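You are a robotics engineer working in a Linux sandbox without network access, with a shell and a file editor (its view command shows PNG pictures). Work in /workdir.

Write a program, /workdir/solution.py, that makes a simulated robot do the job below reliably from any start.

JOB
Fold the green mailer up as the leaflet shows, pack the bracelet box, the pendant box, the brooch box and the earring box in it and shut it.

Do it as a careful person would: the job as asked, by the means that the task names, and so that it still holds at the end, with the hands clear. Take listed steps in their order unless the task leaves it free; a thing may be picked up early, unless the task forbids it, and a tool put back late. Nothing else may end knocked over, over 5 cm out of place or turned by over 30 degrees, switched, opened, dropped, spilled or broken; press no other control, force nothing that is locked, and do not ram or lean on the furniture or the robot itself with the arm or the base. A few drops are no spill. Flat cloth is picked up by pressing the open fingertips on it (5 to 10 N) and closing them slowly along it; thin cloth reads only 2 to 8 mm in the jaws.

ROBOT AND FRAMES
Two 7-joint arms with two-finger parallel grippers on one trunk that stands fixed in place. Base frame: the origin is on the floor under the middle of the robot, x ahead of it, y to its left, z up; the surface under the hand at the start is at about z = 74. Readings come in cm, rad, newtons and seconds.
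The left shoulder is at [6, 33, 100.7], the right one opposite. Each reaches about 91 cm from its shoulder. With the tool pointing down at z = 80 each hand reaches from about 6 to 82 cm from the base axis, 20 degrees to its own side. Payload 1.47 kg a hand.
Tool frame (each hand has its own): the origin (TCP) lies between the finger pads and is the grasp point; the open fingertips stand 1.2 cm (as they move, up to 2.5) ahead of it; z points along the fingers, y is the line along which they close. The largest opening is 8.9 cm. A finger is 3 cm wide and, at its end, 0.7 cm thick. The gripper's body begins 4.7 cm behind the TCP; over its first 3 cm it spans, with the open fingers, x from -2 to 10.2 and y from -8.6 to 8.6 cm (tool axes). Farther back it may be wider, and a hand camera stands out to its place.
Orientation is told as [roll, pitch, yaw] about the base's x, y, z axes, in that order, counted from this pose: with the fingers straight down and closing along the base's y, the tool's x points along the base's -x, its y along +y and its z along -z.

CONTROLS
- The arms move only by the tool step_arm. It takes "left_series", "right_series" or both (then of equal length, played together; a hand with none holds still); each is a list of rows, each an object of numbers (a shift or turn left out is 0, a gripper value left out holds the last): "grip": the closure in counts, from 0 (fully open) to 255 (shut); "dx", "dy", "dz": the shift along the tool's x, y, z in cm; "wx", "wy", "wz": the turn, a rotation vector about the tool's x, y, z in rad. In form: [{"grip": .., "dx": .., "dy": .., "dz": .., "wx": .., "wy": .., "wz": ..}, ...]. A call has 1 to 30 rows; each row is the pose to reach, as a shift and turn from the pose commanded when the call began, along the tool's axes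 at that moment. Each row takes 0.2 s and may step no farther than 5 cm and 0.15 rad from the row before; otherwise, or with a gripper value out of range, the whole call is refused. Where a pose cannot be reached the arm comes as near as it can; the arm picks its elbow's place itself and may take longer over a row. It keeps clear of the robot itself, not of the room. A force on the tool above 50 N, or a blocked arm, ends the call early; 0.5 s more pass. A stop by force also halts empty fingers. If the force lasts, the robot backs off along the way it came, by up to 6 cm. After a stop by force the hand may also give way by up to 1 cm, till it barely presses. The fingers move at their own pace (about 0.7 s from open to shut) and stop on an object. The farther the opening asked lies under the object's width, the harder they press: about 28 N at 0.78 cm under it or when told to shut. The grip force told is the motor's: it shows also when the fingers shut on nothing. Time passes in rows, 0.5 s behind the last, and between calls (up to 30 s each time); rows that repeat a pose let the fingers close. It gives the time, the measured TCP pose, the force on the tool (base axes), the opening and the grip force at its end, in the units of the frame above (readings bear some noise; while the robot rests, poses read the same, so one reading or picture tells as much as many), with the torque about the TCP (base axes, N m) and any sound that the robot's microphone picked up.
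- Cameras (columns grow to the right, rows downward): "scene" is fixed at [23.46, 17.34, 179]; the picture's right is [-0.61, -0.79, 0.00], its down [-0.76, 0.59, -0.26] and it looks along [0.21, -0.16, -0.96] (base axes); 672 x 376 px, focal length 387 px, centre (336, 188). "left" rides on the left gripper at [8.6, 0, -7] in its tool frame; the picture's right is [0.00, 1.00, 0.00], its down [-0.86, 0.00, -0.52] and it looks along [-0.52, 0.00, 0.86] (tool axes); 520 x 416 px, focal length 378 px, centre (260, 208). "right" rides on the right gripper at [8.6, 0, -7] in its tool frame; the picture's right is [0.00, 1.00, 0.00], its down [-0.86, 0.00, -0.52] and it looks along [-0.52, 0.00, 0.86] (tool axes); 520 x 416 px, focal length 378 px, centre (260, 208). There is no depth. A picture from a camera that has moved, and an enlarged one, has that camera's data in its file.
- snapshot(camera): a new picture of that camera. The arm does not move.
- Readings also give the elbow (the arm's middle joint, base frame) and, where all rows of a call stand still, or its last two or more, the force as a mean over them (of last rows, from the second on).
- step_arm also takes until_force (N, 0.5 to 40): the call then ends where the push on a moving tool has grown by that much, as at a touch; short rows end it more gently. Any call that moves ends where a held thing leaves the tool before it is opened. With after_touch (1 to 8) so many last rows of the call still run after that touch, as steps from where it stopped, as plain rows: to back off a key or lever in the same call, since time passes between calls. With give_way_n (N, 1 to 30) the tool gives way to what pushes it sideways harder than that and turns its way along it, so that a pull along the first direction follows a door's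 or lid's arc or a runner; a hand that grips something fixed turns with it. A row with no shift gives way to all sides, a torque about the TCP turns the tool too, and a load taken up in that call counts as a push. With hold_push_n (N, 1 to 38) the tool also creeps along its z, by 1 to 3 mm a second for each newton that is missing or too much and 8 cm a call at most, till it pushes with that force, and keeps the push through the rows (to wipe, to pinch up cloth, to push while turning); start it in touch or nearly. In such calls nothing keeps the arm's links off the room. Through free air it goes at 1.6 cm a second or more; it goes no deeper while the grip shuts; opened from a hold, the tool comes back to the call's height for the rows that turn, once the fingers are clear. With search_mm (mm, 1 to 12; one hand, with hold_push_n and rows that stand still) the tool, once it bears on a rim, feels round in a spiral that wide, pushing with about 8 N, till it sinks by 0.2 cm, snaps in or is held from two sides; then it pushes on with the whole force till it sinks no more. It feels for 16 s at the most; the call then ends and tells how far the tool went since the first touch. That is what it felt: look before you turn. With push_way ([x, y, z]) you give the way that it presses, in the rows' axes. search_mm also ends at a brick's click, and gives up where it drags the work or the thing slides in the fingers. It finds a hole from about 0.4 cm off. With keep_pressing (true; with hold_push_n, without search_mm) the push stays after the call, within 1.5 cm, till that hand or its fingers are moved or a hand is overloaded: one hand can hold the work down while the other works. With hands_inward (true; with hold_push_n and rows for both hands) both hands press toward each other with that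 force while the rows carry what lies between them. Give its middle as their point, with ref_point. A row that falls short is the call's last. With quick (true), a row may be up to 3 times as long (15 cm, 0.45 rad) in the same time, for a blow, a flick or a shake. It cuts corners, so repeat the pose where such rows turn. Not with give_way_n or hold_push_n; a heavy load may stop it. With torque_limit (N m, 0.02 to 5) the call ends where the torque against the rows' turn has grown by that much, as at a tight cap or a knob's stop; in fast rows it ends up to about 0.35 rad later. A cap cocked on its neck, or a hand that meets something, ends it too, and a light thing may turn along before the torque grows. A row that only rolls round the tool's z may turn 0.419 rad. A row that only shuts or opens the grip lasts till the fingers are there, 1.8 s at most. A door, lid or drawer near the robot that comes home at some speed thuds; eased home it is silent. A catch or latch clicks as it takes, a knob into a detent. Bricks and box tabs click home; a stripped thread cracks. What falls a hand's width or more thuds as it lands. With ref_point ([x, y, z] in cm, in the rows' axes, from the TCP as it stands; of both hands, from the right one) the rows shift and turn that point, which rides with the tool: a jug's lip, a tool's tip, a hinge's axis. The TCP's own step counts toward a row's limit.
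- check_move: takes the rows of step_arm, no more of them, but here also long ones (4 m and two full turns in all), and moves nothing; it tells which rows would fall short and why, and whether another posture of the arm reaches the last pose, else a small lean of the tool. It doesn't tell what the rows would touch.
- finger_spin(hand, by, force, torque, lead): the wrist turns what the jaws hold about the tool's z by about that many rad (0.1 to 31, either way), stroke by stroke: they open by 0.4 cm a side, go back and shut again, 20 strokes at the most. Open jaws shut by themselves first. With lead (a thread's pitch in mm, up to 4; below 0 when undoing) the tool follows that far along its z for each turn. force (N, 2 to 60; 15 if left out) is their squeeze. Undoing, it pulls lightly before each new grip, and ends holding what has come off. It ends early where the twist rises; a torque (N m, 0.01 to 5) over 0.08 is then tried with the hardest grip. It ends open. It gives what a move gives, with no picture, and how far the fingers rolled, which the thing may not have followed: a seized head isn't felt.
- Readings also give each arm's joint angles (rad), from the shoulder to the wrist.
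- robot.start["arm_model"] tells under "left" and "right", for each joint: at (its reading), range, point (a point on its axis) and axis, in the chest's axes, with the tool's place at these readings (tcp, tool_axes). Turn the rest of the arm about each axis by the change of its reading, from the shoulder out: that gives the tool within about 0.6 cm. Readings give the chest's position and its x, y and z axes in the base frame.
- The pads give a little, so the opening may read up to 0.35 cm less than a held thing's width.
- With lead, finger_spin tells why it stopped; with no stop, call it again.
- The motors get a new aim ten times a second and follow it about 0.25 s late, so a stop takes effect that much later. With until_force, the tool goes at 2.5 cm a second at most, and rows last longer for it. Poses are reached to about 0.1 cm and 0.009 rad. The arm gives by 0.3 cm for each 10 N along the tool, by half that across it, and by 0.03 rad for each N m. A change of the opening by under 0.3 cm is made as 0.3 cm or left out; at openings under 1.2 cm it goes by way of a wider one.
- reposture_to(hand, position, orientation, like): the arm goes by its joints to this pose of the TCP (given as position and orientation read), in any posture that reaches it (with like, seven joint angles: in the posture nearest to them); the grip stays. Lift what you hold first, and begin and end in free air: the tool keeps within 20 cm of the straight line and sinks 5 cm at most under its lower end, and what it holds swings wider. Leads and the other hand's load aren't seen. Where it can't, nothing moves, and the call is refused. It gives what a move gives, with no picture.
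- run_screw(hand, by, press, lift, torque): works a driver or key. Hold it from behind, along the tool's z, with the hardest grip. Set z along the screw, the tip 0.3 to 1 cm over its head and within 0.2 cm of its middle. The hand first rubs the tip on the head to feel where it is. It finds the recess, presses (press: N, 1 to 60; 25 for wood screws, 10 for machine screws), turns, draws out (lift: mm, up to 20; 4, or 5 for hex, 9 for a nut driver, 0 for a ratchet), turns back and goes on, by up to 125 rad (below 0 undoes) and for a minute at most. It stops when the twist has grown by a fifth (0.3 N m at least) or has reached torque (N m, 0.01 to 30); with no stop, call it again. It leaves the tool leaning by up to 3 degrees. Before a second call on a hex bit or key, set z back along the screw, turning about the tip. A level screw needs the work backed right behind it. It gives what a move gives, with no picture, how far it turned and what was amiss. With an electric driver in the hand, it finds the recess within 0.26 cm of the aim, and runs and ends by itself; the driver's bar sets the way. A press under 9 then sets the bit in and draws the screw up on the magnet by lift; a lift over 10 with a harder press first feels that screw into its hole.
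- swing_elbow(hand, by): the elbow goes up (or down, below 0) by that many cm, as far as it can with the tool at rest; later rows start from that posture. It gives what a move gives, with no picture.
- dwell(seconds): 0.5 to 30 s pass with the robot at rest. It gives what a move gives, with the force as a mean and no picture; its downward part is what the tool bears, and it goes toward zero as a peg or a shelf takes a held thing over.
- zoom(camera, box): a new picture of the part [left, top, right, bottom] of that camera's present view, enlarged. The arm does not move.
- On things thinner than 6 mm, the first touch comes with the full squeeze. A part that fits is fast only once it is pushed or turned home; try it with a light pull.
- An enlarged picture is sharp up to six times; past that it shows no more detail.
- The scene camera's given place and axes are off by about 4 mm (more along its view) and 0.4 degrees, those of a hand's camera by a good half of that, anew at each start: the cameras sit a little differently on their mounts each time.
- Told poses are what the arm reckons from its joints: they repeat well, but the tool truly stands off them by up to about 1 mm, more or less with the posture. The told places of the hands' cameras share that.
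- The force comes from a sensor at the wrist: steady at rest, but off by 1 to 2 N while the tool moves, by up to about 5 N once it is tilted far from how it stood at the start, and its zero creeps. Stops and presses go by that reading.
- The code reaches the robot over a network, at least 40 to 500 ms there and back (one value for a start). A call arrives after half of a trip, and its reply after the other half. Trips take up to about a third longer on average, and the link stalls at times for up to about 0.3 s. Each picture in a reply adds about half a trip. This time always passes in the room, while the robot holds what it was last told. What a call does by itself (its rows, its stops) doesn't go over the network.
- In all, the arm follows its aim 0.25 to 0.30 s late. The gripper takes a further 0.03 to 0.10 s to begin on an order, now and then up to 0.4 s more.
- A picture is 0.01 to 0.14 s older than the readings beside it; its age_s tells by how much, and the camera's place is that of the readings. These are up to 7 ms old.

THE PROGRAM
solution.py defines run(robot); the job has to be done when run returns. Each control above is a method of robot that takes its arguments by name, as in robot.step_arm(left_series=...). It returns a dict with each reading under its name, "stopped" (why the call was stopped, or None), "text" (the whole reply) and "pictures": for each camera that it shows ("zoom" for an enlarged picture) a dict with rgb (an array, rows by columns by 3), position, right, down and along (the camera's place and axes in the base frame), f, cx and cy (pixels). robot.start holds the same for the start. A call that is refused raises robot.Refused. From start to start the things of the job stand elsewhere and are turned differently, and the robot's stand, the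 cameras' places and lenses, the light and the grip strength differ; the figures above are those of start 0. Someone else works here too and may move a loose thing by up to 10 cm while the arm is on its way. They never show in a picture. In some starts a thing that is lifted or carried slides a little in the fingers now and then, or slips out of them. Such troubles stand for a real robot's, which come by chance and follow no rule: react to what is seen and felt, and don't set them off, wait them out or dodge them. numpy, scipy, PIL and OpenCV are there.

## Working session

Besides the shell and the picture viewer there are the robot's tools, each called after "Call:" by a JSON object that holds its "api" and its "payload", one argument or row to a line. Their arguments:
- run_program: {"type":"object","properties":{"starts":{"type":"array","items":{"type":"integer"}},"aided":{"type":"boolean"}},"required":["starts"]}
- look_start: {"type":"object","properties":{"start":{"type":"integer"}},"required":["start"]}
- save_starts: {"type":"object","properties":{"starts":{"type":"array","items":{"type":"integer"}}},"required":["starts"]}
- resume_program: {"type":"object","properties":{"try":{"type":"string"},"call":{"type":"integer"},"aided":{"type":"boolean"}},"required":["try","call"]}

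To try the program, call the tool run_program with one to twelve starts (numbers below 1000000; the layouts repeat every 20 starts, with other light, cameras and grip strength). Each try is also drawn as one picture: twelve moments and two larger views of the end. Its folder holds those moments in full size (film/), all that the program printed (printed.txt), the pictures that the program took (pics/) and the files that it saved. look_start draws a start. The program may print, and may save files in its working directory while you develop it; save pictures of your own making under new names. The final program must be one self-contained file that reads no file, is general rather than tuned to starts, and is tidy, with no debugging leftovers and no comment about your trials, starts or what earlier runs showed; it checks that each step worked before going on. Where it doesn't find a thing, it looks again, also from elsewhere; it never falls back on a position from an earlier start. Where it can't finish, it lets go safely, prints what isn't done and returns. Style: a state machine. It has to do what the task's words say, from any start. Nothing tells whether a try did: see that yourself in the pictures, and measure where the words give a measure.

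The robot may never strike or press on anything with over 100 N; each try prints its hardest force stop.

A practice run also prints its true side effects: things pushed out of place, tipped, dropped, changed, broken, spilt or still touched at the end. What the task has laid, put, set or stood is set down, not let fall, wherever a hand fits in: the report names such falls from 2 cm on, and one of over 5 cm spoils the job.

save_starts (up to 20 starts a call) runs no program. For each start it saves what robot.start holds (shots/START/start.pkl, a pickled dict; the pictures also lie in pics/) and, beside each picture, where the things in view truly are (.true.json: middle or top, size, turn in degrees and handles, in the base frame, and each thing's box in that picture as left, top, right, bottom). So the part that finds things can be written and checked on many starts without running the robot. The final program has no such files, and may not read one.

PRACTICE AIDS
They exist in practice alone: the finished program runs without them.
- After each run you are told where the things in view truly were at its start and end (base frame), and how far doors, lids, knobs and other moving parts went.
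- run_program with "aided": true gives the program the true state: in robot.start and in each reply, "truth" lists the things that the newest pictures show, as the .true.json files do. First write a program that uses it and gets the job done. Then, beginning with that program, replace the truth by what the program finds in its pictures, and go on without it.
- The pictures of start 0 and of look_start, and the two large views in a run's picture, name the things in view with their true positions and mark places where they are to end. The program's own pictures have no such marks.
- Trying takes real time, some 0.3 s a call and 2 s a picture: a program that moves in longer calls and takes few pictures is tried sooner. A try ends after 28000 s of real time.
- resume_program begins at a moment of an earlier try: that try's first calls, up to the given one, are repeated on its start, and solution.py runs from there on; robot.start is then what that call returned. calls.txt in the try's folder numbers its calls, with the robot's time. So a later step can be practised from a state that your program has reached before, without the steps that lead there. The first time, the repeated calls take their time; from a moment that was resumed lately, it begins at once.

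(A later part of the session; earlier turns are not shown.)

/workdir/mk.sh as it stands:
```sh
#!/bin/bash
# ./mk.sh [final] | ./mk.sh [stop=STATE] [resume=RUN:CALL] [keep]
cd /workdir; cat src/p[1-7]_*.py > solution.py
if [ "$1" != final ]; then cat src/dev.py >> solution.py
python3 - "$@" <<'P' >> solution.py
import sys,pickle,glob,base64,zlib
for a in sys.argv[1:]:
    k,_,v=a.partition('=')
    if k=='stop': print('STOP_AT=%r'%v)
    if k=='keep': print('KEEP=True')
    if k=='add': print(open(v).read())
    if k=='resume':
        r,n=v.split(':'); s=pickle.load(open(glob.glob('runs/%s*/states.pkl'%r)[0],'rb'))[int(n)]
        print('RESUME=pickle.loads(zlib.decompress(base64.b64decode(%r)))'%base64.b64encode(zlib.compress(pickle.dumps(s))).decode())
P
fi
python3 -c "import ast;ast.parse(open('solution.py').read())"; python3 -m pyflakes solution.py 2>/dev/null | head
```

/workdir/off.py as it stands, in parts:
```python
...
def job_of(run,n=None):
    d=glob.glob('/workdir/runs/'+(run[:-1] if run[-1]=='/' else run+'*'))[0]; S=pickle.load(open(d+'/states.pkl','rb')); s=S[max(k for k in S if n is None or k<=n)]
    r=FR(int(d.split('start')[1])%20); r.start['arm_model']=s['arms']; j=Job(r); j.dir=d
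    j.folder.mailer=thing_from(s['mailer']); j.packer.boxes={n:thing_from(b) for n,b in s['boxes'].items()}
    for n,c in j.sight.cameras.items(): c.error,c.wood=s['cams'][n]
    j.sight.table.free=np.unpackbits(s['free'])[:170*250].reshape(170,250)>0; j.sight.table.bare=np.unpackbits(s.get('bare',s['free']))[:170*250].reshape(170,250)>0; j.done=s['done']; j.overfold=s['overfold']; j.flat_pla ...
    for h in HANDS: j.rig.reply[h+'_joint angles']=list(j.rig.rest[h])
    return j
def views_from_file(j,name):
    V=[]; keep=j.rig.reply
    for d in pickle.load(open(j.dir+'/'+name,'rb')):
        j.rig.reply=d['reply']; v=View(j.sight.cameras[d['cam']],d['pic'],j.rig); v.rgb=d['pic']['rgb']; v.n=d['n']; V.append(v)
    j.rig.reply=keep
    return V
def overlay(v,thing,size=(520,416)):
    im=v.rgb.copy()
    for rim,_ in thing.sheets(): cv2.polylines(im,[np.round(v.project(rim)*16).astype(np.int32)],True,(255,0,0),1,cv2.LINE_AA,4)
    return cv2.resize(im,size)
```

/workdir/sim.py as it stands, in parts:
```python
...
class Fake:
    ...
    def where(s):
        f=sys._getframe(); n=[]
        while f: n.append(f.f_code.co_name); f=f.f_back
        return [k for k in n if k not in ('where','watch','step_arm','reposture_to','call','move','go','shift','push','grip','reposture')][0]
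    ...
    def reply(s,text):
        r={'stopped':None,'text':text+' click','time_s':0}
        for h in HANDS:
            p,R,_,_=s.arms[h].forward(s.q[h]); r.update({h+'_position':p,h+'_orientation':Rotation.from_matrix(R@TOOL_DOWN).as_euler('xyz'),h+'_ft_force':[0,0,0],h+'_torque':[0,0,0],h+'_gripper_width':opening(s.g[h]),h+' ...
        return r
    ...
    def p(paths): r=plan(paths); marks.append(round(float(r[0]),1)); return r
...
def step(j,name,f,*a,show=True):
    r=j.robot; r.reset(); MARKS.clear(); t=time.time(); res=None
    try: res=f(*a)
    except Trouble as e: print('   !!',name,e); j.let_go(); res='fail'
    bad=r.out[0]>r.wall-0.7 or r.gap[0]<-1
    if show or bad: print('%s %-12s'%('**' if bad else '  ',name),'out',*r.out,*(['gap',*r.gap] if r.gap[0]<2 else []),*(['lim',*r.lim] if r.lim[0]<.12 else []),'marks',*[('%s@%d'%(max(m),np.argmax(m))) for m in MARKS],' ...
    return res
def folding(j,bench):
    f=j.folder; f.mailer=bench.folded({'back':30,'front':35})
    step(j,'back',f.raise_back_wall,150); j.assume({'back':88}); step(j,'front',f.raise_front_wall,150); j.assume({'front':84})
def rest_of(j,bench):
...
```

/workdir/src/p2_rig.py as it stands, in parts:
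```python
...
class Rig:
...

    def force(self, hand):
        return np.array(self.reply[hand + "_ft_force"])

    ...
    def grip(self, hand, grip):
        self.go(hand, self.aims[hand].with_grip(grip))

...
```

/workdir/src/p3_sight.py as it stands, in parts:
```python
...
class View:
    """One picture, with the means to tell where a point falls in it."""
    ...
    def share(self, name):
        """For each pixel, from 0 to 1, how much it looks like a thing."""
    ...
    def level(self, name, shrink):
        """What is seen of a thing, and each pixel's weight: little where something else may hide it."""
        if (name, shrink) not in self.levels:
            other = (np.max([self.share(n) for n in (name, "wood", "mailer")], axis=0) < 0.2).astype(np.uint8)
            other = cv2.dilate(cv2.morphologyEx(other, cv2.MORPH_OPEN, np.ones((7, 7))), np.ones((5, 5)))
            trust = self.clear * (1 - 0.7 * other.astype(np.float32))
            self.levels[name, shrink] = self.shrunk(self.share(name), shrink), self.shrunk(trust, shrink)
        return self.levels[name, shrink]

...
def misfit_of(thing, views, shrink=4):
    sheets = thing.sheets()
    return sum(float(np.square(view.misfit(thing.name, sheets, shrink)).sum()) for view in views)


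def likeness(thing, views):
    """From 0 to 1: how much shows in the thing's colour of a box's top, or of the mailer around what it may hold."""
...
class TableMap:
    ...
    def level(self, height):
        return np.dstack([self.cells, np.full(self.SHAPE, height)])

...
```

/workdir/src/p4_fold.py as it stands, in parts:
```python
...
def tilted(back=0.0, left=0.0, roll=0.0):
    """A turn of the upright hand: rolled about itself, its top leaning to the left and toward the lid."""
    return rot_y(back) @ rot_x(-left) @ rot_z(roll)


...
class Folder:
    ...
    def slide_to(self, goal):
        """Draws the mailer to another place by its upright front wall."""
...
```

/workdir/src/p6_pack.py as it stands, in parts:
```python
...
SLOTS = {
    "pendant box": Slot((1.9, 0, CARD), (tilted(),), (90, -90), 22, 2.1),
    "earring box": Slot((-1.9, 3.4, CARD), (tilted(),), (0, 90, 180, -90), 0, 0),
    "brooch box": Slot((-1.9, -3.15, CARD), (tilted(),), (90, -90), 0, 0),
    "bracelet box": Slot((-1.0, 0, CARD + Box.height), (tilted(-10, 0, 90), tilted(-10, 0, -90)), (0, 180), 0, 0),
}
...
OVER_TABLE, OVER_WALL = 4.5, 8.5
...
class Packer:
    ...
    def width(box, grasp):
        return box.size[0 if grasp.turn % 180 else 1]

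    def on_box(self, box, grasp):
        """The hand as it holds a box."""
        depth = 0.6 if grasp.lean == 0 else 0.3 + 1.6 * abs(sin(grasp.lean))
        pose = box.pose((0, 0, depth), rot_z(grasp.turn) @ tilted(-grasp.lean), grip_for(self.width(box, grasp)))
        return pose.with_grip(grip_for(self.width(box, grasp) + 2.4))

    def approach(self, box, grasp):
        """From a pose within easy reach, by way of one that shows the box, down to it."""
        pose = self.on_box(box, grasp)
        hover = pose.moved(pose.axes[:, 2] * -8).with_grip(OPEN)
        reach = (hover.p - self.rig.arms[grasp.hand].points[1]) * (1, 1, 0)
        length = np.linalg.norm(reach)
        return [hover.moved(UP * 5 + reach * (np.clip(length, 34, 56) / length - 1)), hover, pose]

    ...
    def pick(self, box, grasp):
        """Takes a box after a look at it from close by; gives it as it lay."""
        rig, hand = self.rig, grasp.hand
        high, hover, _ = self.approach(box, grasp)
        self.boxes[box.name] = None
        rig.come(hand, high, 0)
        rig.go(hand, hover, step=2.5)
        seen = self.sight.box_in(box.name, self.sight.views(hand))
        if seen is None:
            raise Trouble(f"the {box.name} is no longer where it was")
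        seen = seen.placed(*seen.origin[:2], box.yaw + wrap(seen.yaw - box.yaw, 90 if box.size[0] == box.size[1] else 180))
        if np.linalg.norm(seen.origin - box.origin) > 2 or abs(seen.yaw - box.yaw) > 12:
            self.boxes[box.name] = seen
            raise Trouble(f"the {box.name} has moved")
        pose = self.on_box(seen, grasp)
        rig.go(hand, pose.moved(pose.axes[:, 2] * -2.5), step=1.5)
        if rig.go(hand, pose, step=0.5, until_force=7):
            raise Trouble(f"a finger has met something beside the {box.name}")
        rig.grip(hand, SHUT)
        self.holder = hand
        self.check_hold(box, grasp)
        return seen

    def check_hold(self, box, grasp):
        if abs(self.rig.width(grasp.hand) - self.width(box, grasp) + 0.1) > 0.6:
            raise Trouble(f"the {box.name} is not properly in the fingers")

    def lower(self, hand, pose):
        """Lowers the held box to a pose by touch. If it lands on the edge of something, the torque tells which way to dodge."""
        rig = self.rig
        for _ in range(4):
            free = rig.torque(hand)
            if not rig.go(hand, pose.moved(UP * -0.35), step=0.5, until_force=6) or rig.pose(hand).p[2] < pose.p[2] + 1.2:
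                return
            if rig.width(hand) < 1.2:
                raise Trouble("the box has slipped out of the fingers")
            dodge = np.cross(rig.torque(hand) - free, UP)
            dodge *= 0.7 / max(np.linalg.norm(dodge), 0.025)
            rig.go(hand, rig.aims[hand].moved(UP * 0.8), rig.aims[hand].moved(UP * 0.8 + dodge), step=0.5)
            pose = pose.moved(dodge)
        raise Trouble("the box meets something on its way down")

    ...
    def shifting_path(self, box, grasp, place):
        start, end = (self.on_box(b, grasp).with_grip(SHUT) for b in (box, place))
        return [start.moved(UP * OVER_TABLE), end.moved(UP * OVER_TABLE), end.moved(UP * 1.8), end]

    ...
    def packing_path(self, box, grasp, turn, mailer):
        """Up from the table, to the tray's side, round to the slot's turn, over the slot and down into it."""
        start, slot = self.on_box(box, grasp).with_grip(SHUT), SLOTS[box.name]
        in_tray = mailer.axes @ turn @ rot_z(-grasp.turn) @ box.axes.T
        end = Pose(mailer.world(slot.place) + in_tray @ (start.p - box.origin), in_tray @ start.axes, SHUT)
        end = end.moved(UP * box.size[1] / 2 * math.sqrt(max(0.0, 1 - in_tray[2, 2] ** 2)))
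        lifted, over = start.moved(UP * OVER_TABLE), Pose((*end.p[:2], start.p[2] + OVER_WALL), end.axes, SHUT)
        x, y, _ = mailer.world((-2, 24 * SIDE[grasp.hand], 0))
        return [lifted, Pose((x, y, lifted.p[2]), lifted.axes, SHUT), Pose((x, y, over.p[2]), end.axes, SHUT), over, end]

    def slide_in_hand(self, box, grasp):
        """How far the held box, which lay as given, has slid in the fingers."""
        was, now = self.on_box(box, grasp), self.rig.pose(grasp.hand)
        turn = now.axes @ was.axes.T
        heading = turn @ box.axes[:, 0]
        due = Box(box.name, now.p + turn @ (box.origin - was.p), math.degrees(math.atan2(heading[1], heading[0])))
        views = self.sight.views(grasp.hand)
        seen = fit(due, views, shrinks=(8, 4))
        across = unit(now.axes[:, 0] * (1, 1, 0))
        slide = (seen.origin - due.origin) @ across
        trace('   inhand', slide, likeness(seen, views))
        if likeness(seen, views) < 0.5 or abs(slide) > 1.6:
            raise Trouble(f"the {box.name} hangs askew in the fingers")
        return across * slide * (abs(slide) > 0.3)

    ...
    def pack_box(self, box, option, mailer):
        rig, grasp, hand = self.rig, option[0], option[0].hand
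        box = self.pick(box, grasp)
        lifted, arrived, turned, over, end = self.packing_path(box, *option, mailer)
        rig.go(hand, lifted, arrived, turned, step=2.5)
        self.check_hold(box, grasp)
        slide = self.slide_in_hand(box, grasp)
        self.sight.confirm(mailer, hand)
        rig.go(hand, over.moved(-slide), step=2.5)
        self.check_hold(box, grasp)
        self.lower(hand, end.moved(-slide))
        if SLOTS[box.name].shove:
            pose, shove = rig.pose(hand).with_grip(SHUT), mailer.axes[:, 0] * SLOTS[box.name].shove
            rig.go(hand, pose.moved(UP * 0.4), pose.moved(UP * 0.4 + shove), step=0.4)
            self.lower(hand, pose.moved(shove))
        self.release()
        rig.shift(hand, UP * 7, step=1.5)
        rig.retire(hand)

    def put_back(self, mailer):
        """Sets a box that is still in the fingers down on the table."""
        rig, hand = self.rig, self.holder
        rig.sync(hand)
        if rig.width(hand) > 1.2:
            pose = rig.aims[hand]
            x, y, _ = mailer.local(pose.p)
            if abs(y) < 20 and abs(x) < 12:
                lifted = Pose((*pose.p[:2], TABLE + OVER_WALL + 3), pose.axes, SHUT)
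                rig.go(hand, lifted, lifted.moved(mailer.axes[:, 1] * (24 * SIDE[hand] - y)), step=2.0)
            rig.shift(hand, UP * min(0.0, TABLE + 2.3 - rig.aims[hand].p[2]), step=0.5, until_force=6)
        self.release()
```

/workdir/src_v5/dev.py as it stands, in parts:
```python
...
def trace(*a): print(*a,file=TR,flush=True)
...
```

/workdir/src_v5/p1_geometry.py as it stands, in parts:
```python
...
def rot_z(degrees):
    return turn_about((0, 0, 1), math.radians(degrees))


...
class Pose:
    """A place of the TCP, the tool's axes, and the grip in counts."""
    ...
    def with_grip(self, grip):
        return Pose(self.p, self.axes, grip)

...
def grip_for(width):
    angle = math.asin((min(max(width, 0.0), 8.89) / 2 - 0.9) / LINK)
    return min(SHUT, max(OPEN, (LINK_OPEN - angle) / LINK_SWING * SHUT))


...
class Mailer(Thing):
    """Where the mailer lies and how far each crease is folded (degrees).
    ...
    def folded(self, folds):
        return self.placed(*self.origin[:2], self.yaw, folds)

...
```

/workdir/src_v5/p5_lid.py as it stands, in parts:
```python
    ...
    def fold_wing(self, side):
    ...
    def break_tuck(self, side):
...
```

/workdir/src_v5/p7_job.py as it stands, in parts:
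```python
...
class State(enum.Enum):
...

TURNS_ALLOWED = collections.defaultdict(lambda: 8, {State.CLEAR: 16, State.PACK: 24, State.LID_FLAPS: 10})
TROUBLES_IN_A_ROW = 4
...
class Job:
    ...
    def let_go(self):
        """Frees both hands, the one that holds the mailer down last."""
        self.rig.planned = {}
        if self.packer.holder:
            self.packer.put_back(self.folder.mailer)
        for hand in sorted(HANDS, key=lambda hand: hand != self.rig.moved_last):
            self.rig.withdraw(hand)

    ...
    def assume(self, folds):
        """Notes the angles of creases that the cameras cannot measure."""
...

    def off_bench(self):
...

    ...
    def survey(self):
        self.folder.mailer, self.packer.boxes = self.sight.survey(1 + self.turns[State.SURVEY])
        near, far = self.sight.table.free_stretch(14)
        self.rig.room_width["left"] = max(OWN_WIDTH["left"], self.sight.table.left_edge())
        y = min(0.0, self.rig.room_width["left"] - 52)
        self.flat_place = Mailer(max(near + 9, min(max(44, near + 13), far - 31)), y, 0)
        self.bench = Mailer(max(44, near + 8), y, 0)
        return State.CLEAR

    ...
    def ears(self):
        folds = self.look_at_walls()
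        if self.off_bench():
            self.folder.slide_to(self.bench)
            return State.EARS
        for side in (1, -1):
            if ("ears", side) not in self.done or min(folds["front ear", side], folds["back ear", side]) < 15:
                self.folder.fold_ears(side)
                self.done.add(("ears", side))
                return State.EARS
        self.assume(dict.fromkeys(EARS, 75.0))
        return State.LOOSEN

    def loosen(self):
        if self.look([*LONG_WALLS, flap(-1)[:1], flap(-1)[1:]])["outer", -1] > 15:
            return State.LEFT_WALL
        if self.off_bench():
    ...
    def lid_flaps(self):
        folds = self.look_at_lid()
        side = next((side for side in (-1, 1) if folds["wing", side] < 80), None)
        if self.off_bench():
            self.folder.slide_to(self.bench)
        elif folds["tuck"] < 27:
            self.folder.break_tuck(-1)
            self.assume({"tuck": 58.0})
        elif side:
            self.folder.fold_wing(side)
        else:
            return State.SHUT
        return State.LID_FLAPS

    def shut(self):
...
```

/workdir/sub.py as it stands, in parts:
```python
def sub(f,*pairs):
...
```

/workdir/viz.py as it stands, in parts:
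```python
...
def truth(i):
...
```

Call:
{"api": "resume_program", "payload": {
  "try": "runs/077_start16",
  "call": 307,
  "aided": true
}}

```text
start 16: the program ran to its end; ended at 682 s after 20 calls; force stops 0; side effects: sample pendant is still touched; picture: runs/078_start16/film.png
truly, at the start (base frame, cm): green mailer middle [40.7, -4.4, 74.1], turned -111.0 degrees; bracelet box middle [51.8, 26.6, 74.8], turned 28.0 degrees; green mailer inside top [41.1, -4.5, 74.3], turned -111.0 degrees; pendant box middle [58.2, -38.5, 74.8], turned -83.0 degrees; brooch box middle [50.8, -30.2, 74.8], turned -102.0 degrees; earring box middle [59.7, 8.3, 74.8], turned 173.0 degrees; green mailer left wall top middle [46.5, 10.6, 74.1], turned to 0.0 degrees (shut 90.0, open 0.0); green mailer left outer wall middle [45.3, 7.6, 74.1], turned to -0.0 degrees (shut 90.0, open 0.0); green mailer left inner wall middle [47.6, 13.6, 74.1], turned to 0.0 degrees (shut 90.0, open 0.0); green mailer left front ear middle [37.1, 9.8, 74.1], turned to -0.0 degrees (shut 90.0, open 0.0); green mailer left back ear middle [52.9, 3.7, 74.1], turned to 0.0 degrees (shut 90.0, open 0.0); green mailer front wall middle [32.7, -1.3, 74.1], turned to 0.0 degrees (shut 90.0, open 0.0); green mailer back wall middle [48.7, -7.5, 74.1], turned to -0.0 degrees (shut 90.0, open 0.0); green mailer left lid wing middle [60.6, -0.4, 74.1], turned to 0.0 degrees (shut 90.0, open 0.0); green mailer right back ear middle [44.3, -18.6, 74.1], turned to 0.0 degrees (shut 90.0, open 0.0); green mailer right inner wall middle [33.8, -22.4, 74.1], turned to 0.0 degrees (shut 90.0, open 0.0)
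truly, at the end (base frame, cm): green mailer middle [43.9, 0.0, 74.1], turned -90.0 degrees; bracelet box middle [52.0, 34.5, 74.8], turned 28.0 degrees; green mailer inside top [44.3, 0.0, 74.3], turned -90.0 degrees; pendant box middle [58.2, -38.7, 74.9], turned -83.0 degrees; brooch box middle [50.1, -36.6, 74.8], turned -102.0 degrees; earring box middle [61.9, 18.5, 74.8], turned 171.0 degrees; gold box neck middle [58.0, -55.0, 75.7], turned -84.0 degrees; ring box lid middle [41.5, -54.5, 74.8], turned -97.0 degrees; green mailer left lid wing middle [49.6, 10.8, 85.6], turned to 0.7 degrees (shut 90.0, open 0.0); green mailer left wall top middle [43.9, 9.5, 80.1], turned to 86.1 degrees (shut 90.0, open 0.0); green mailer right lid wing middle [49.6, -10.9, 85.6], turned to 0.1 degrees (shut 90.0, open 0.0); green mailer tuck flap middle [49.7, 0.0, 93.6], turned to 1.1 degrees (shut 90.0, open 0.0); green mailer right outer wall middle [43.9, -9.9, 77.1], turned to 89.5 degrees (shut 90.0, open 0.0); green mailer left outer wall middle [43.9, 9.8, 77.1], turned to 89.5 degrees (shut 90.0, open 0.0); green mailer right wall top middle [43.9, -9.6, 80.1], turned to 89.8 degrees (shut 90.0, open 0.0); green mailer left front ear middle [40.7, 9.5, 77.0], turned to 89.5 degrees (shut 90.0, open 0.0)
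truly, parts that move: green mailer left wall top turns from 90 (shut) to 0 (open) degrees: 0 at the start, 0 to 97.9 on the way, 86.1 at the end; green mailer left outer wall turns from 90 (shut) to 0 (open) degrees: -0 at the start, -0.4 to 90.5 on the way, 89.5 at the end; green mailer left inner wall turns from 90 (shut) to 0 (open) degrees: 0 at the start, 0 to 107.6 on the way, 93.1 at the end; green mailer left front ear turns from 90 (shut) to 0 (open) degrees: -0 at the start, -26.9 to 152 on the way, 89.5 at the end; green mailer left back ear turns from 90 (shut) to 0 (open) degrees: 0 at the start, -33.9 to 144.6 on the way, 89.5 at the end; green mailer front wall turns from 90 (shut) to 0 (open) degrees: 0 at the start, 0 to 149.1 on the way, 89.2 at the end; green mailer back wall turns from 90 (shut) to 0 (open) degrees: -0 at the start, -0 to 150.7 on the way, 89.2 at the end; green mailer left lid wing turns from 90 (shut) to 0 (open) degrees: 0 at the start, 0 to 0.7 on the way, 0.7 at the end
L 7.2 6.88 0.1 661.2
L 6.6 6.27 0.0 662.2
L 6.2 5.89 0.0 663.3
L 5.8 5.47 0.0 664.3
L 5.4 5.09 0.0 665.3
L 5 4.67 0.1 666.4
L 4.6 4.29 0.0 667.4
L 4.2 3.88 0.1 668.4
L 3.8 3.5 0.0 669.6
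L 3.4 3.08 0.1 670.6
L 4.3 3.99 0.0 671.7
L 5.2 4.79 0.0 672.7
L 6.1 5.81 0.1 673.7
L 7 6.69 0.1 674.8
R 7.0 6.69 0.0 [-0.2, 0.0, 0.6] False [([58.2, -38.5, 74.8], -83.0, 0)]
R 6.5 6.19 0.2 [-0.1, 0.2, 0.8] False [([58.2, -38.7, 74.8], -83.0, 0)]
R 6.2 6.12 8.1 [-0.2, -0.2, 1.2] False [([58.2, -38.7, 74.9], -83.0, 0)]
R 5.9 6.08 15.2 [-0.1, 0.0, 1.1] False [([58.2, -38.7, 74.9], -83.0, 0)]
R 5.6 5.89 16.4 [0.6, -0.3, 2.9] False [([58.2, -38.7, 74.9], -83.0, 0)]
R 5.3 5.78 23.5 [0.1, -0.2, 3.8] False [([58.2, -38.7, 74.9], -83.0, 0)]
```

```bash
cd /workdir && sed -n '/^LID_FLAPS/,$p' runs/077_start10/log.txt | cut -c1-200; grep -A1 seen runs/077_start10/trace.txt | grep truth | tail -11 | sed -E 's/ [LR](fe|be|o|t|i)[=~][-0-9.]*//g' | cut -c1-200; sed -n '1,40p' runs/077_start15/log.txt | cut -c1-160; cat off.py
```

```text
LID_FLAPS #369 t775
   seen [44.6  0.1  0.1] L0.91 err [ 0.1 -0.   0.1] li 1(0) tu -24(1) Lw -0(0) Rw 1(0)
LID_FLAPS #396 t836
   seen [44.6 -0.   0.1] L0.89 err [ 0.  -0.1  0.1] li -1(-1) tu -22(59) Lw 0(0) Rw 0(0)
  !! Trouble('the fingers read 0.00 cm on the tuck flap') #413
LID_FLAPS #420 t888
   seen [44.6  0.   0.1] L0.87 err [ 0.1 -0.1  0.1] li 2(1) tu -34(59) Lw 1(0) Rw 2(0)
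  !! Trouble('the fingers read 0.00 cm on the tuck flap') #437
LID_FLAPS #444 t939
   seen [44.6  0.   0.3] L0.87 err [ 0.1 -0.1  0.3] li 2(1) tu -35(59) Lw 2(0) Rw 2(0)
  !! Trouble('the fingers read 0.00 cm on the tuck flap') #461
LID_FLAPS #468 t990
   seen [44.4  0.   0.3] L0.91 err [ 0.  -0.1  0.3] li 2(1) tu 60(59) Lw 0(0) Rw 1(0)
LID_FLAPS #504 t1092
   seen [44.5 -0.   0.2] L0.88 err [ 0.1 -0.   0.2] li -1(-1) tu -22(58) Lw 1(0) Rw 87(85)
  !! Trouble('the fingers read 0.00 cm on the tuck flap') #521
LID_FLAPS #528 t1143
   seen [44.3 -0.1  0.3] L0.87 err [ 0.  -0.1  0.3] li 2(2) tu 60(59) Lw -0(0) Rw 86(85)
LID_FLAPS #564 t1241
   seen [44.4 -0.3  0.2] L0.87 err [ 0.1 -0.1  0.2] li -1(-1) tu -23(58) Lw 85(84) Rw 86(85)
  !! Trouble('the fingers read 0.00 cm on the tuck flap') #581
LID_FLAPS #588 t1293
   seen [44.3 -0.2  0.3] L0.88 err [-0.  -0.   0.3] li 2(2) tu 59(59) Lw 84(84) Rw 86(84)
SHUT #606 t1348
   seen [44.3 -0.2  0.2] L0.88 err [ 0.  -0.   0.2] li 2(2) tu 58(59)
SHUT #639 t1408
   seen [43.7 -0.1  0.5] L0.89 err [-0.1 -0.1 -0.5] li 92(91) tu 81
END #642 t1408 real 1599 cpu 136 fr=89.2 ba=91.2 li=91.2 tu~88.4 Lfe=89.5 Lbe=89.5 Lw=89.0 Lo=89.6 Lt=93.8 Li=85.5 Rfe~89.5 Rbe~89.5 Rw=89.0 Ro=89.5 Rt=88.4 Ri=90.9
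   truth fr=89.4 ba~89.4
   truth fr=89.4 ba~89.1 tu=58.7
   truth fr=89.4 ba~89.7 tu=58.7
   truth fr=89.4 ba~89.7 tu=58.7
   truth fr~89.6 ba~89.8 tu=58.7
   truth fr=89.4 ba~89.2 tu=58.5 Rw=84.7
   truth fr~89.7 ba~89.6 tu=58.7 Rw=84.7
   truth fr=90.0 ba~89.2 tu=58.5 Lw=84.2 Rw=84.6
   truth fr~89.7 ba~89.6 tu=58.7 Lw=84.1 Rw=84.5
   truth fr=90.0 ba~89.6 li=1.5 tu=58.7 Lw=84.1 Rw=84.5
   truth fr=89.2 ba=91.2 li=91.2 tu~88.4 Lw=89.0 Rw=89.0
SURVEY #5 t16
   seen [ 56.7   4.2 -26.4] L0.97 err [ 0.1 -0.1 -0.4]
   stretch (np.float64(38.0), np.float64(84.5))
CLEAR #20 t51
   seen [ 56.7   4.2 -26.4] L0.97 err [ 0.1 -0.1 -0.4]
   put pen [ 52. -30.] [ 12.47 -35.64   0.8 ] -31
CLEAR #33 t81
   seen [ 56.7   4.2 -26.4] L0.97 err [ 0.1 -0.1 -0.4]
   put ear [47. 27.] [-21.31  20.29   0.8 ] -40
CLEAR #49 t113
   seen [ 56.7   4.1 -26.4] L0.97 err [ 0.1 -0.2 -0.4]
BREAK_IN #52 t113
   seen [ 56.7   4.1 -26.4] L0.97 err [ 0.1 -0.2 -0.4] fr -0(0) ba 0(-0) ba -0
BREAK_IN #83 t184
   seen [51.  -0.  -0.5] L0.97 err [-0.6 -0.1 -0.5] fr 35(35) ba 29 ba 29
BREAK_IN #95 t203
   seen [51.  -0.  -0.5] L0.98 err [ 0.1 -0.1 -0.5] fr 34(35) ba 30(29) ba 0
BACK_WALL #98 t203
   seen [51.  -0.  -0.5] L0.98 err [ 0.1 -0.1 -0.5] ba 30(29) fr 35(35) Lfe -1(-0) Lbe -1(-0) Rfe -0(-0) Rbe -0
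   marks -inf -inf -inf -inf -inf -inf -inf -inf -inf -inf -inf -inf
  !! Trouble('the arms cannot reach the work') #98
BACK_WALL #98 t203
   seen [51.  -0.  -0.5] L0.98 err [ 0.1 -0.1 -0.5] ba 30(29) fr 35(35) Lfe -1(-0) Lbe -1(-0) Rfe -0(-0) Rbe -0
   marks -inf -inf -inf -inf -inf -inf -inf -inf -inf -inf -inf -inf
  !! Trouble('the arms cannot reach the work') #101
BACK_WALL #101 t203
   seen [51.  -0.  -0.5] L0.98 err [ 0.1 -0.1 -0.5] ba 30(29) fr 35(35) Lfe -1(-0) Lbe -1(-0) Rfe -0(-0) Rbe -0
   marks -inf -inf -inf -inf -inf -inf -inf -inf -inf -inf -inf -inf
  !! Trouble('the arms cannot reach the work') #104
BACK_WALL #104 t203
   seen [51.  -0.  -0.5] L0.98 err [ 0.1 -0.1 -0.5] ba 30(29) fr 35(35) Lfe -1(-0) Lbe -1(-0) Rfe -0(-0) Rbe 0
   marks -inf -inf -inf -inf -inf -inf -inf -inf -inf -inf -inf -inf
  !! Trouble('the arms cannot reach the work') #107
END #107 t203 real 220 cpu 26 fr=34.8 ba=29.4
exec(open('/workdir/viz.py').read())
import glob
exec(''.join(open(f).read() for f in sorted(glob.glob('/workdir/src/p[2-7]_*.py'))))
np.set_printoptions(precision=2, suppress=True, linewidth=200)
class FR:
    Refused=KeyError
    def __init__(s,i): s.start=load(i)
def rig_of(i): return Rig(FR(i))
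def hh(a,b): return min(hand_gap(a,hand_points(b)),hand_gap(b,hand_points(a)))
def thing_from(s): return s and (Mailer(s[1],s[2],s[4]).folded(s[5]) if s[0]=='mailer' else Box(s[0],s[1:4],s[4]))
def job_of(run,n=None):
    d=glob.glob('/workdir/runs/'+(run[:-1] if run[-1]=='/' else run+'*'))[0]; S=pickle.load(open(d+'/states.pkl','rb')); s=S[max(k for k in S if n is None or k<=n)]
    r=FR(int(d.split('start')[1])%20); r.start['arm_model']=s['arms']; j=Job(r); j.dir=d
    j.folder.mailer=thing_from(s['mailer']); j.packer.boxes={n:thing_from(b) for n,b in s['boxes'].items()}
    for n,c in j.sight.cameras.items(): c.error,c.wood=s['cams'][n]
    j.sight.table.free=np.unpackbits(s['free'])[:170*250].reshape(170,250)>0; j.sight.table.bare=np.unpackbits(s.get('bare',s['free']))[:170*250].reshape(170,250)>0; j.done=s['done']; j.overfold=s['overfold']; j.flat_place,j.bench=map(thing_from,s['places'])
    for h in HANDS: j.rig.reply[h+'_joint angles']=list(j.rig.rest[h])
    return j
def views_from_file(j,name):
    V=[]; keep=j.rig.reply
    for d in pickle.load(open(j.dir+'/'+name,'rb')):
        j.rig.reply=d['reply']; v=View(j.sight.cameras[d['cam']],d['pic'],j.rig); v.rgb=d['pic']['rgb']; v.n=d['n']; V.append(v)
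    j.rig.reply=keep
    return V
def overlay(v,thing,size=(520,416)):
    im=v.rgb.copy()
    for rim,_ in thing.sheets(): cv2.polylines(im,[np.round(v.project(rim)*16).astype(np.int32)],True,(255,0,0),1,cv2.LINE_AA,4)
    return cv2.resize(im,size)
```

```bash
cd /workdir && cat > t30.py <<'E'
exec(open('off.py').read())
j=job_of('077_start10',396)
V=views_from_file(j,'pics_413.pkl'); print([(v.n,v.camera.name) for v in V])
V=[v for v in V if 396<v.n<=402]
m=j.folder.mailer
ims=[overlay(v,m) for v in V]
cv2.imwrite('/tmp/o.png',np.vstack([np.hstack(ims[:2]),np.hstack(ims[2:4])])[...,::-1])
for t in (-35,-22,0,12,30,45,59,75,90): print(t,[round(misfit_of(m.folded({'tuck':t}),[v]),1) for v in V])
E
python3 t30.py
```

```text
[(375, 'scene'), (378, 'right'), (379, 'scene'), (398, 'right'), (400, 'left'), (401, 'right'), (402, 'scene'), (405, 'right'), (406, 'scene')]
-35 [340.0, 147.4, 158.4, 31.9]
-22 [343.8, 144.3, 154.7, 32.1]
0 [440.3, 140.7, 151.7, 31.6]
12 [527.2, 140.9, 151.8, 29.1]
30 [504.4, 140.4, 151.6, 25.2]
45 [504.0, 140.5, 151.6, 24.3]
59 [504.2, 140.6, 151.7, 24.3]
75 [508.2, 145.1, 155.1, 24.4]
90 [508.2, 162.7, 171.9, 24.5]
```

View /tmp/o.png

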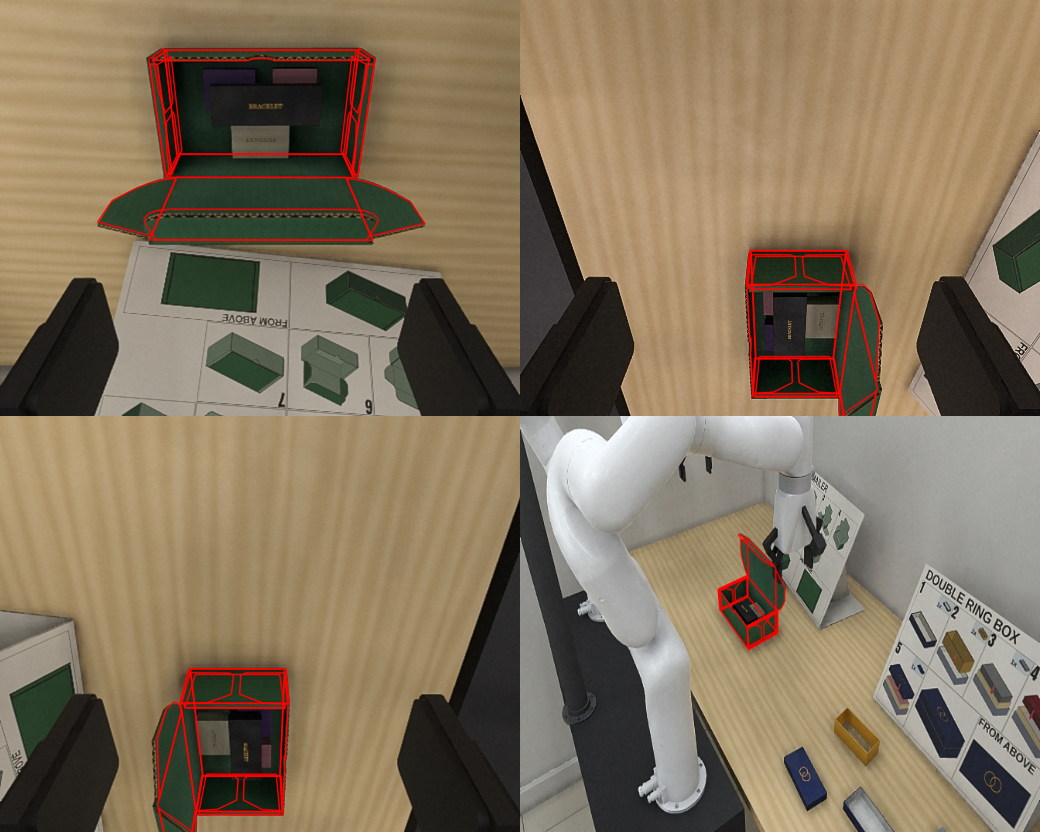

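```bash
cd /workdir && cp -r src src_v6 && cat sub.py sim.py t24.py && cat > ed.py <<'E'
exec(open('sub.py').read())
sub('p3',('''        """What is seen of a thing, and each pixel's weight: little where something else may hide it."""''',
'''        """What is seen of a thing, and each pixel's weight: little where something else may hide it, and none on
        patches that do not adjoin the table, such as the leaflet's drawings."""'''),
('''            trust = self.clear * (1 - 0.7 * other.astype(np.float32))
''','''            patches, _ = ndimage.label(1 - other)
            on_table = np.isin(patches, np.unique(patches[cv2.erode(self.share("wood"), np.ones((5, 5))) > 0.3]))
            trust = self.clear * np.where(other, 0.3, on_table).astype(np.float32)
'''))
sub('p2',('''    def force(self, hand):''','''    def squeezes(self, hand):
        return self.reply[hand + "_grip_force"] > 2.5

    def force(self, hand):'''))
sub('p6',('''    def on_box(self, box, grasp):
        """The hand as it holds a box."""
        depth = 0.6 if grasp.lean == 0 else 0.3 + 1.6 * abs(sin(grasp.lean))
        pose = box.pose((0, 0, depth), rot_z(grasp.turn) @ tilted(-grasp.lean), grip_for(self.width(box, grasp)))
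        return pose.with_grip(grip_for(self.width(box, grasp) + 2.4))
''','''    def on_box(self, box, grasp):
        """The hand as it holds a box: with about half its strength, which the card bears."""
        depth = 0.58 if grasp.lean == 0 else 0.27 + 1.6 * abs(sin(grasp.lean))
        return box.pose((0, 0, depth), rot_z(grasp.turn) @ tilted(-grasp.lean), grip_for(self.width(box, grasp) - 0.2))

    def around_box(self, box, grasp):
        return self.on_box(box, grasp).with_grip(grip_for(self.width(box, grasp) + 2.4))
'''),
('''        pose = self.on_box(box, grasp)
        hover''','''        pose = self.around_box(box, grasp)
        hover'''),
('''        pose = self.on_box(seen, grasp)
''','''        pose = self.around_box(seen, grasp)
'''),
('''        rig.grip(hand, SHUT)
        self.holder''','''        rig.go(hand, pose.with_grip(grip_for(self.width(box, grasp) + 0.6)), self.on_box(seen, grasp))
        self.holder'''),
('''        if abs(self.rig.width(grasp.hand) - self.width(box, grasp) + 0.1) > 0.6:''','''        if not self.rig.squeezes(grasp.hand) or self.rig.width(grasp.hand) > self.width(box, grasp) + 0.5:'''),
('''            if rig.width(hand) < 1.2:''','''            if not rig.squeezes(hand):'''),
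('''(self.on_box(b, grasp).with_grip(SHUT) for b''','''(self.on_box(b, grasp) for b'''),
('''self.on_box(box, grasp).with_grip(SHUT), SLOTS''','''self.on_box(box, grasp), SLOTS'''),
('''in_tray @ start.axes, SHUT)''','''in_tray @ start.axes, start.grip)'''),
('''start.p[2] + OVER_WALL), end.axes, SHUT)''','''start.p[2] + OVER_WALL), end.axes, end.grip)'''),
('''[lifted, Pose((x, y, lifted.p[2]), lifted.axes, SHUT), Pose((x, y, over.p[2]), end.axes, SHUT), over, end]''','''[lifted, *[Pose((x, y, pose.p[2]), pose.axes, pose.grip) for pose in (lifted, over)], over, end]'''),
('''        trace('   inhand', slide, likeness(seen, views))
''',''),
('''rig.pose(hand).with_grip(SHUT), mailer''','''rig.pose(hand).with_grip(end.grip), mailer'''),
('''        if rig.width(hand) > 1.2:''','''        if rig.squeezes(hand):'''),
('''OVER_WALL + 3), pose.axes, SHUT)''','''OVER_WALL + 3), pose.axes, pose.grip)'''))
sub('p7',('''        side = next((side for side in (-1, 1) if folds["wing", side] < 80), None)
        if self.off_bench():
            self.folder.slide_to(self.bench)
        elif folds["tuck"] < 27:
            self.folder.break_tuck(-1)
            self.assume({"tuck": 58.0})
        elif side:
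            self.folder.fold_wing(side)
        else:
            return State.SHUT
        return State.LID_FLAPS
''','''        if self.off_bench():
            self.folder.slide_to(self.bench)
            return State.LID_FLAPS
        for crease, least in (("tuck", 27), (("wing", -1), 80), (("wing", 1), 80)):
            if folds[crease] < least and self.turns[crease] < 3:
                self.turns[crease] += 1
                if crease == "tuck":
                    self.folder.break_tuck(-1)
                    self.assume({"tuck": 58.0})
                else:
                    self.folder.fold_wing(crease[1])
                return State.LID_FLAPS
        return State.SHUT
'''),('State.LID_FLAPS: 10','State.LID_FLAPS: 14'),
('''Mailer(max(near + 9, min(max(44, near + 13), far - 31)), y, 0)''','''Mailer(max(near + 8, min(44, far - 31)), y, 0)'''))
E
python3 ed.py && grep -n SHUT src/p6_pack.py; python3 t30.py; grep -h stretch runs/07[5-7]*/log.txt | sed 's/np.float64//g' | tr -d '\n'
```

```text
def sub(f,*pairs):
    import glob
    f=glob.glob('/workdir/src/%s*.py'%f)[0]; s=open(f).read()
    for a,b in pairs:
        assert a in s,a
        s=s.replace(a,b)
    open(f,'w').write(s)
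def between(f,a,b,new):
    import glob
    f=glob.glob('/workdir/src/%s*.py'%f)[0]; s=open(f).read(); i=s.index(a); k=s.index(b,i+1) if b else len(s)
    open(f,'w').write(s[:i]+new+s[k:])
# kinematic stand-in for the robot: checks planning and clearances offline
exec(open('/workdir/off.py').read())
import sys,time
WALL={0:64,1:69,2:49,3:49,4:54,5:54,6:59,7:54,8:74,9:64,10:59,11:69,12:59,13:54,14:49,15:59,16:54,17:49,18:54,19:59}
class Fake:
    class Refused(Exception): pass
    def __init__(s,i):
        s.start=load(i); s.arms=arms_of(s.start); s.q={h:np.array(s.start[h+'_joint angles']) for h in HANDS}; s.g={h:0 for h in HANDS}; s.wall=WALL[i]
        s.aim={h:Pose(*s.arms[h].forward(s.q[h])[:2],0) for h in HANDS}; s.reset(); s.n=0; s.start={**s.start,**s.reply('')}; s.tall=None
    def reset(s): s.out=(-99,); s.gap=(99,); s.lim=(9,); s.leaf=(99,)
    def where(s):
        f=sys._getframe(); n=[]
        while f: n.append(f.f_code.co_name); f=f.f_back
        return [k for k in n if k not in ('where','watch','step_arm','reposture_to','call','move','go','shift','push','grip','reposture')][0]
    def watch(s):
        B={h:s.arms[h].balls(s.q[h]) for h in HANDS}; y=B['left'][:,1]+BALL_RADII
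        if y.max()>s.out[0]: s.out=(round(float(y.max()),1),int(y.argmax()),s.where())
        g=np.linalg.norm(B['left'][:,None]-B['right'],axis=2)-BALL_RADII[:,None]-BALL_RADII; g[ARM_BALLS:,ARM_BALLS:]=99
        if g.min()<s.gap[0]: s.gap=(round(float(g.min()),1),s.where())
        for h in HANDS:
            a=s.arms[h]; l=np.minimum(s.q[h]-a.low,a.high-s.q[h])
            if l.min()<s.lim[0]: s.lim=(round(float(l.min()),2),h[0],int(l.argmin())+1,s.where())
    def reply(s,text):
        r={'stopped':None,'text':text+' click','time_s':0}
        for h in HANDS:
            p,R,_,_=s.arms[h].forward(s.q[h]); r.update({h+'_position':p,h+'_orientation':Rotation.from_matrix(R@TOOL_DOWN).as_euler('xyz'),h+'_ft_force':[0,0,0],h+'_torque':[0,0,0],h+'_gripper_width':opening(s.g[h]),h+'_joint angles':s.q[h]})
        return r
    def step_arm(s,**a):
        text=''; start=dict(s.aim); s.n+=1
        for k in range(max(len(a.get(h+'_series',[])) for h in HANDS)):
            for h in HANDS:
                if h+'_series' in a:
                    r=a[h+'_series'][k]; o=start[h]; s.g[h]=r['grip']
                    s.aim[h]=Pose(o.point(vec(r['dx'],r['dy'],r['dz'])),o.axes@from_rotvec((r['wx'],r['wy'],r['wz'])),0)
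                    q=s.arms[h].solve(s.aim[h],s.q[h])
                    if q is None: text='out of reach'; print('   SHORT',h,s.where())
                    else: s.q[h]=q
            s.watch()
            if text: break
        if text: s.aim={h:Pose(*s.arms[h].forward(s.q[h])[:2],0) for h in HANDS}
        return s.reply(text)
    def reposture_to(s,hand,position,orientation,like):
        s.n+=1
        for q in np.linspace(s.q[hand],like,12): s.q[hand]=q; s.watch()
        s.aim[hand]=Pose(*s.arms[hand].forward(q)[:2],0); return s.reply('')
Folder.pinch=lambda s,hand,*a: s.rig.grip(hand,SHUT)
Packer.check_hold=lambda *a: None
Packer.slide_in_hand=lambda *a: np.zeros(3)
Sight.views=lambda *a: []
Sight.confirm=lambda *a: None
MARKS=[]
_choose=Rig.choose
def choose(rig,options,paths_of,*a):
    marks=[]; plan=rig.plan
    def p(paths): r=plan(paths); marks.append(round(float(r[0]),1)); return r
    rig.plan=p
    try: return _choose(rig,options,paths_of,*a)
    finally:
        del rig.plan
        if marks: MARKS.append(marks)
Rig.choose=choose
def step(j,name,f,*a,show=True):
    r=j.robot; r.reset(); MARKS.clear(); t=time.time(); res=None
    try: res=f(*a)
    except Trouble as e: print('   !!',name,e); j.let_go(); res='fail'
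    bad=r.out[0]>r.wall-0.7 or r.gap[0]<-1
    if show or bad: print('%s %-12s'%('**' if bad else '  ',name),'out',*r.out,*(['gap',*r.gap] if r.gap[0]<2 else []),*(['lim',*r.lim] if r.lim[0]<.12 else []),'marks',*[('%s@%d'%(max(m),np.argmax(m))) for m in MARKS],'%.0fs'%(time.time()-t))
    return res
def folding(j,bench):
    f=j.folder; f.mailer=bench.folded({'back':30,'front':35})
    step(j,'back',f.raise_back_wall,150); j.assume({'back':88}); step(j,'front',f.raise_front_wall,150); j.assume({'front':84})
def rest_of(j,bench):
    f=j.folder; f.mailer=bench.folded({'back':88,'front':84})
    for s in (1,-1): step(j,'ears%d'%s,f.fold_ears,s)
    j.assume(dict.fromkeys(EARS,75.)); step(j,'loosen',f.loosen_flap,-1); j.assume({('outer',-1):35})
    step(j,'left',f.fold_side,1,j.aside()); j.assume(dict.fromkeys(flap(1),90.))
    step(j,'right',f.fold_side,-1,bench); j.assume(dict.fromkeys(flap(-1),90.)); j.assume({'front':90,'back':90})
    step(j,'tuck',f.break_tuck,-1)
    for s in (-1,1): step(j,'wing%d'%s,f.fold_wing,s)
    step(j,'lid',lambda: (f.swing_lid(1),f.let_up('left')))
exec(open('/workdir/sim.py').read())
for i in range(20):
    j=Job(Fake(i)); o=(j.rig.arms['left'].balls(j.rig.joints('left'))[:,1]+BALL_RADII).max(); step(j,'letgo',j.let_go,show=False); print(i,WALL[i],round(o,1),j.robot.out[0],j.robot.n,end=' | ')
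print()
for i,x,y in ((2,44,-3.5),(2,42,-1.3),(4,44,0),(0,50,0)):
    j=Job(Fake(i)); j.let_go(); j.rig.room_width['left']=WALL[i]-.5
    print('bench',WALL[i],x,y)
    j.bench=b=Mailer(x,y,0); rest_of(j,b)
[(375, 'scene'), (378, 'right'), (379, 'scene'), (398, 'right'), (400, 'left'), (401, 'right'), (402, 'scene'), (405, 'right'), (406, 'scene')]
-35 [190.4, 41.7, 44.6, 31.2]
-22 [189.8, 38.6, 40.9, 31.5]
0 [186.6, 35.0, 37.8, 30.9]
12 [181.3, 35.1, 38.0, 28.4]
30 [102.8, 34.7, 37.7, 24.5]
45 [102.3, 34.8, 37.8, 23.6]
59 [102.5, 34.9, 37.9, 23.7]
75 [106.5, 39.4, 41.3, 23.7]
90 [106.5, 57.0, 58.1, 23.8]
   stretch ((18.0), (67.0))   stretch ((23.0), (69.5))   stretch ((23.0), (73.0))   stretch ((18.5), (64.5))   stretch ((18.0), (65.0))   stretch ((27.5), (73.0))   stretch ((23.5), (72.0))   stretch ((33.0), (78.5))   stretch ((23.0), (67.0))   stretch ((28.5), (77.0))   stretch ((23.0), (73.0))   stretch ((18.5), (64.5))   stretch ((18.0), (65.0))   stretch ((27.5), (73.0))   stretch ((23.5), (72.0))   stretch ((33.0), (78.5))   stretch ((19.0), (63.0))   stretch ((23.0), (67.0))   stretch ((28.0), (77.0))   stretch ((38.0), (84.5))   stretch ((28.0), (74.0))   stretch ((23.5), (70.5))   stretch ((18.0), (67.0))   stretch ((23.5), (72.0))
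```

```bash
cd /workdir && cat > ed.py <<'E'
exec(open('sub.py').read())
sub('p6',('0.58 if grasp.lean == 0 else 0.27','0.6 if grasp.lean == 0 else 0.3'))
E
python3 ed.py; sed -i "s/h+'_gripper_width':opening/h+'_grip_force':9,h+'_gripper_width':opening/" sim.py; cat > t31.py <<'E'
exec(open('/workdir/sim.py').read())
for x in (31,46,47.5,49):
    j=Job(Fake(15)); j.let_go(); j.rig.room_width['left']=58.5; print(x); j.bench=b=Mailer(x,0,0); folding(j,b)
    if x==46:
        rest_of(j,b); j.folder.mailer=Mailer(56.7,4.2,-26); step(j,'break',j.folder.break_back_crease,b)
E
python3 t31.py; python3 - <<'E'
exec(open('/workdir/off.py').read())
print([ (i,truth(i)['green mailer']['centre'][:2],truth(i)['green mailer']['yaw']+90) for i in range(20)])
E
```

```text
31
   back         out 45.3 8 retire marks 1.0@0 1s
   front        out 47.3 5 come gap 1.7 retire marks 0.4@2 2s
46
   back         out 45.3 8 retire marks 1.1@4 1s
   front        out 45.2 8 retire gap 1.7 retire marks 1.1@2 1s
   ears1        out 45.9 8 come marks 1.0@0 1s
   ears-1       out 45.2 8 retire marks 1.1@0 1s
   loosen       out 45.2 8 retire marks 1.0@0 1s
   left         out 47.4 8 come lim 0.06 l 7 come marks 1.2@0 0.5@0 1s
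   right        out 45.2 8 retire marks 1.1@0 0.7@0 1s
   tuck         out 45.2 8 retire marks 1.1@0 1s
   wing-1       out 45.2 8 retire marks 1.1@0 1s
   wing1        out 48.1 16 fold_wing marks 1.0@0 1s
   lid          out 45.5 8 retire marks 1.1@0 1s
   break        out 46.2 9 come gap 0.5 retire marks 0.9@3 2s
47.5
   back         out 45.2 8 retire marks 1.1@8 1s
   front        out 45.2 8 retire gap 1.8 retire marks 1.1@2 1s
49
   back         out 45.2 8 retire marks 1.1@8 1s
   front        out 45.2 8 retire gap 1.8 retire marks 1.1@2 1s
[(0, [35.7, 1.6], -36.0), (1, [36.1, 9.5], -38.0), (2, [34.1, -12.5], 22.0), (3, [35.1, -8.5], 2.0), (4, [31.3, -7.6], -8.0), (5, [42.2, -2.5], 12.0), (6, [39.0, 2.3], -2.0), (7, [37.6, -14.8], 13.0), (8, [44.8, 7.7], -11.0), (9, [39.4, -6.5], 34.0), (10, [36.4, 3.4], -36.0), (11, [42.0, 9.4], 2.0), (12, [45.5, -8.3], -7.0), (13, [43.3, -3.0], 5.0), (14, [34.7, -9.2], 11.0), (15, [56.6, 4.3], -26.0), (16, [40.7, -4.4], -21.0), (17, [43.1, -6.3], -27.0), (18, [40.9, 2.6], 0.0), (19, [39.5, 4.3], 7.0)]
```

```bash
cd /workdir
./mk.sh
```

```text
(no output)
```

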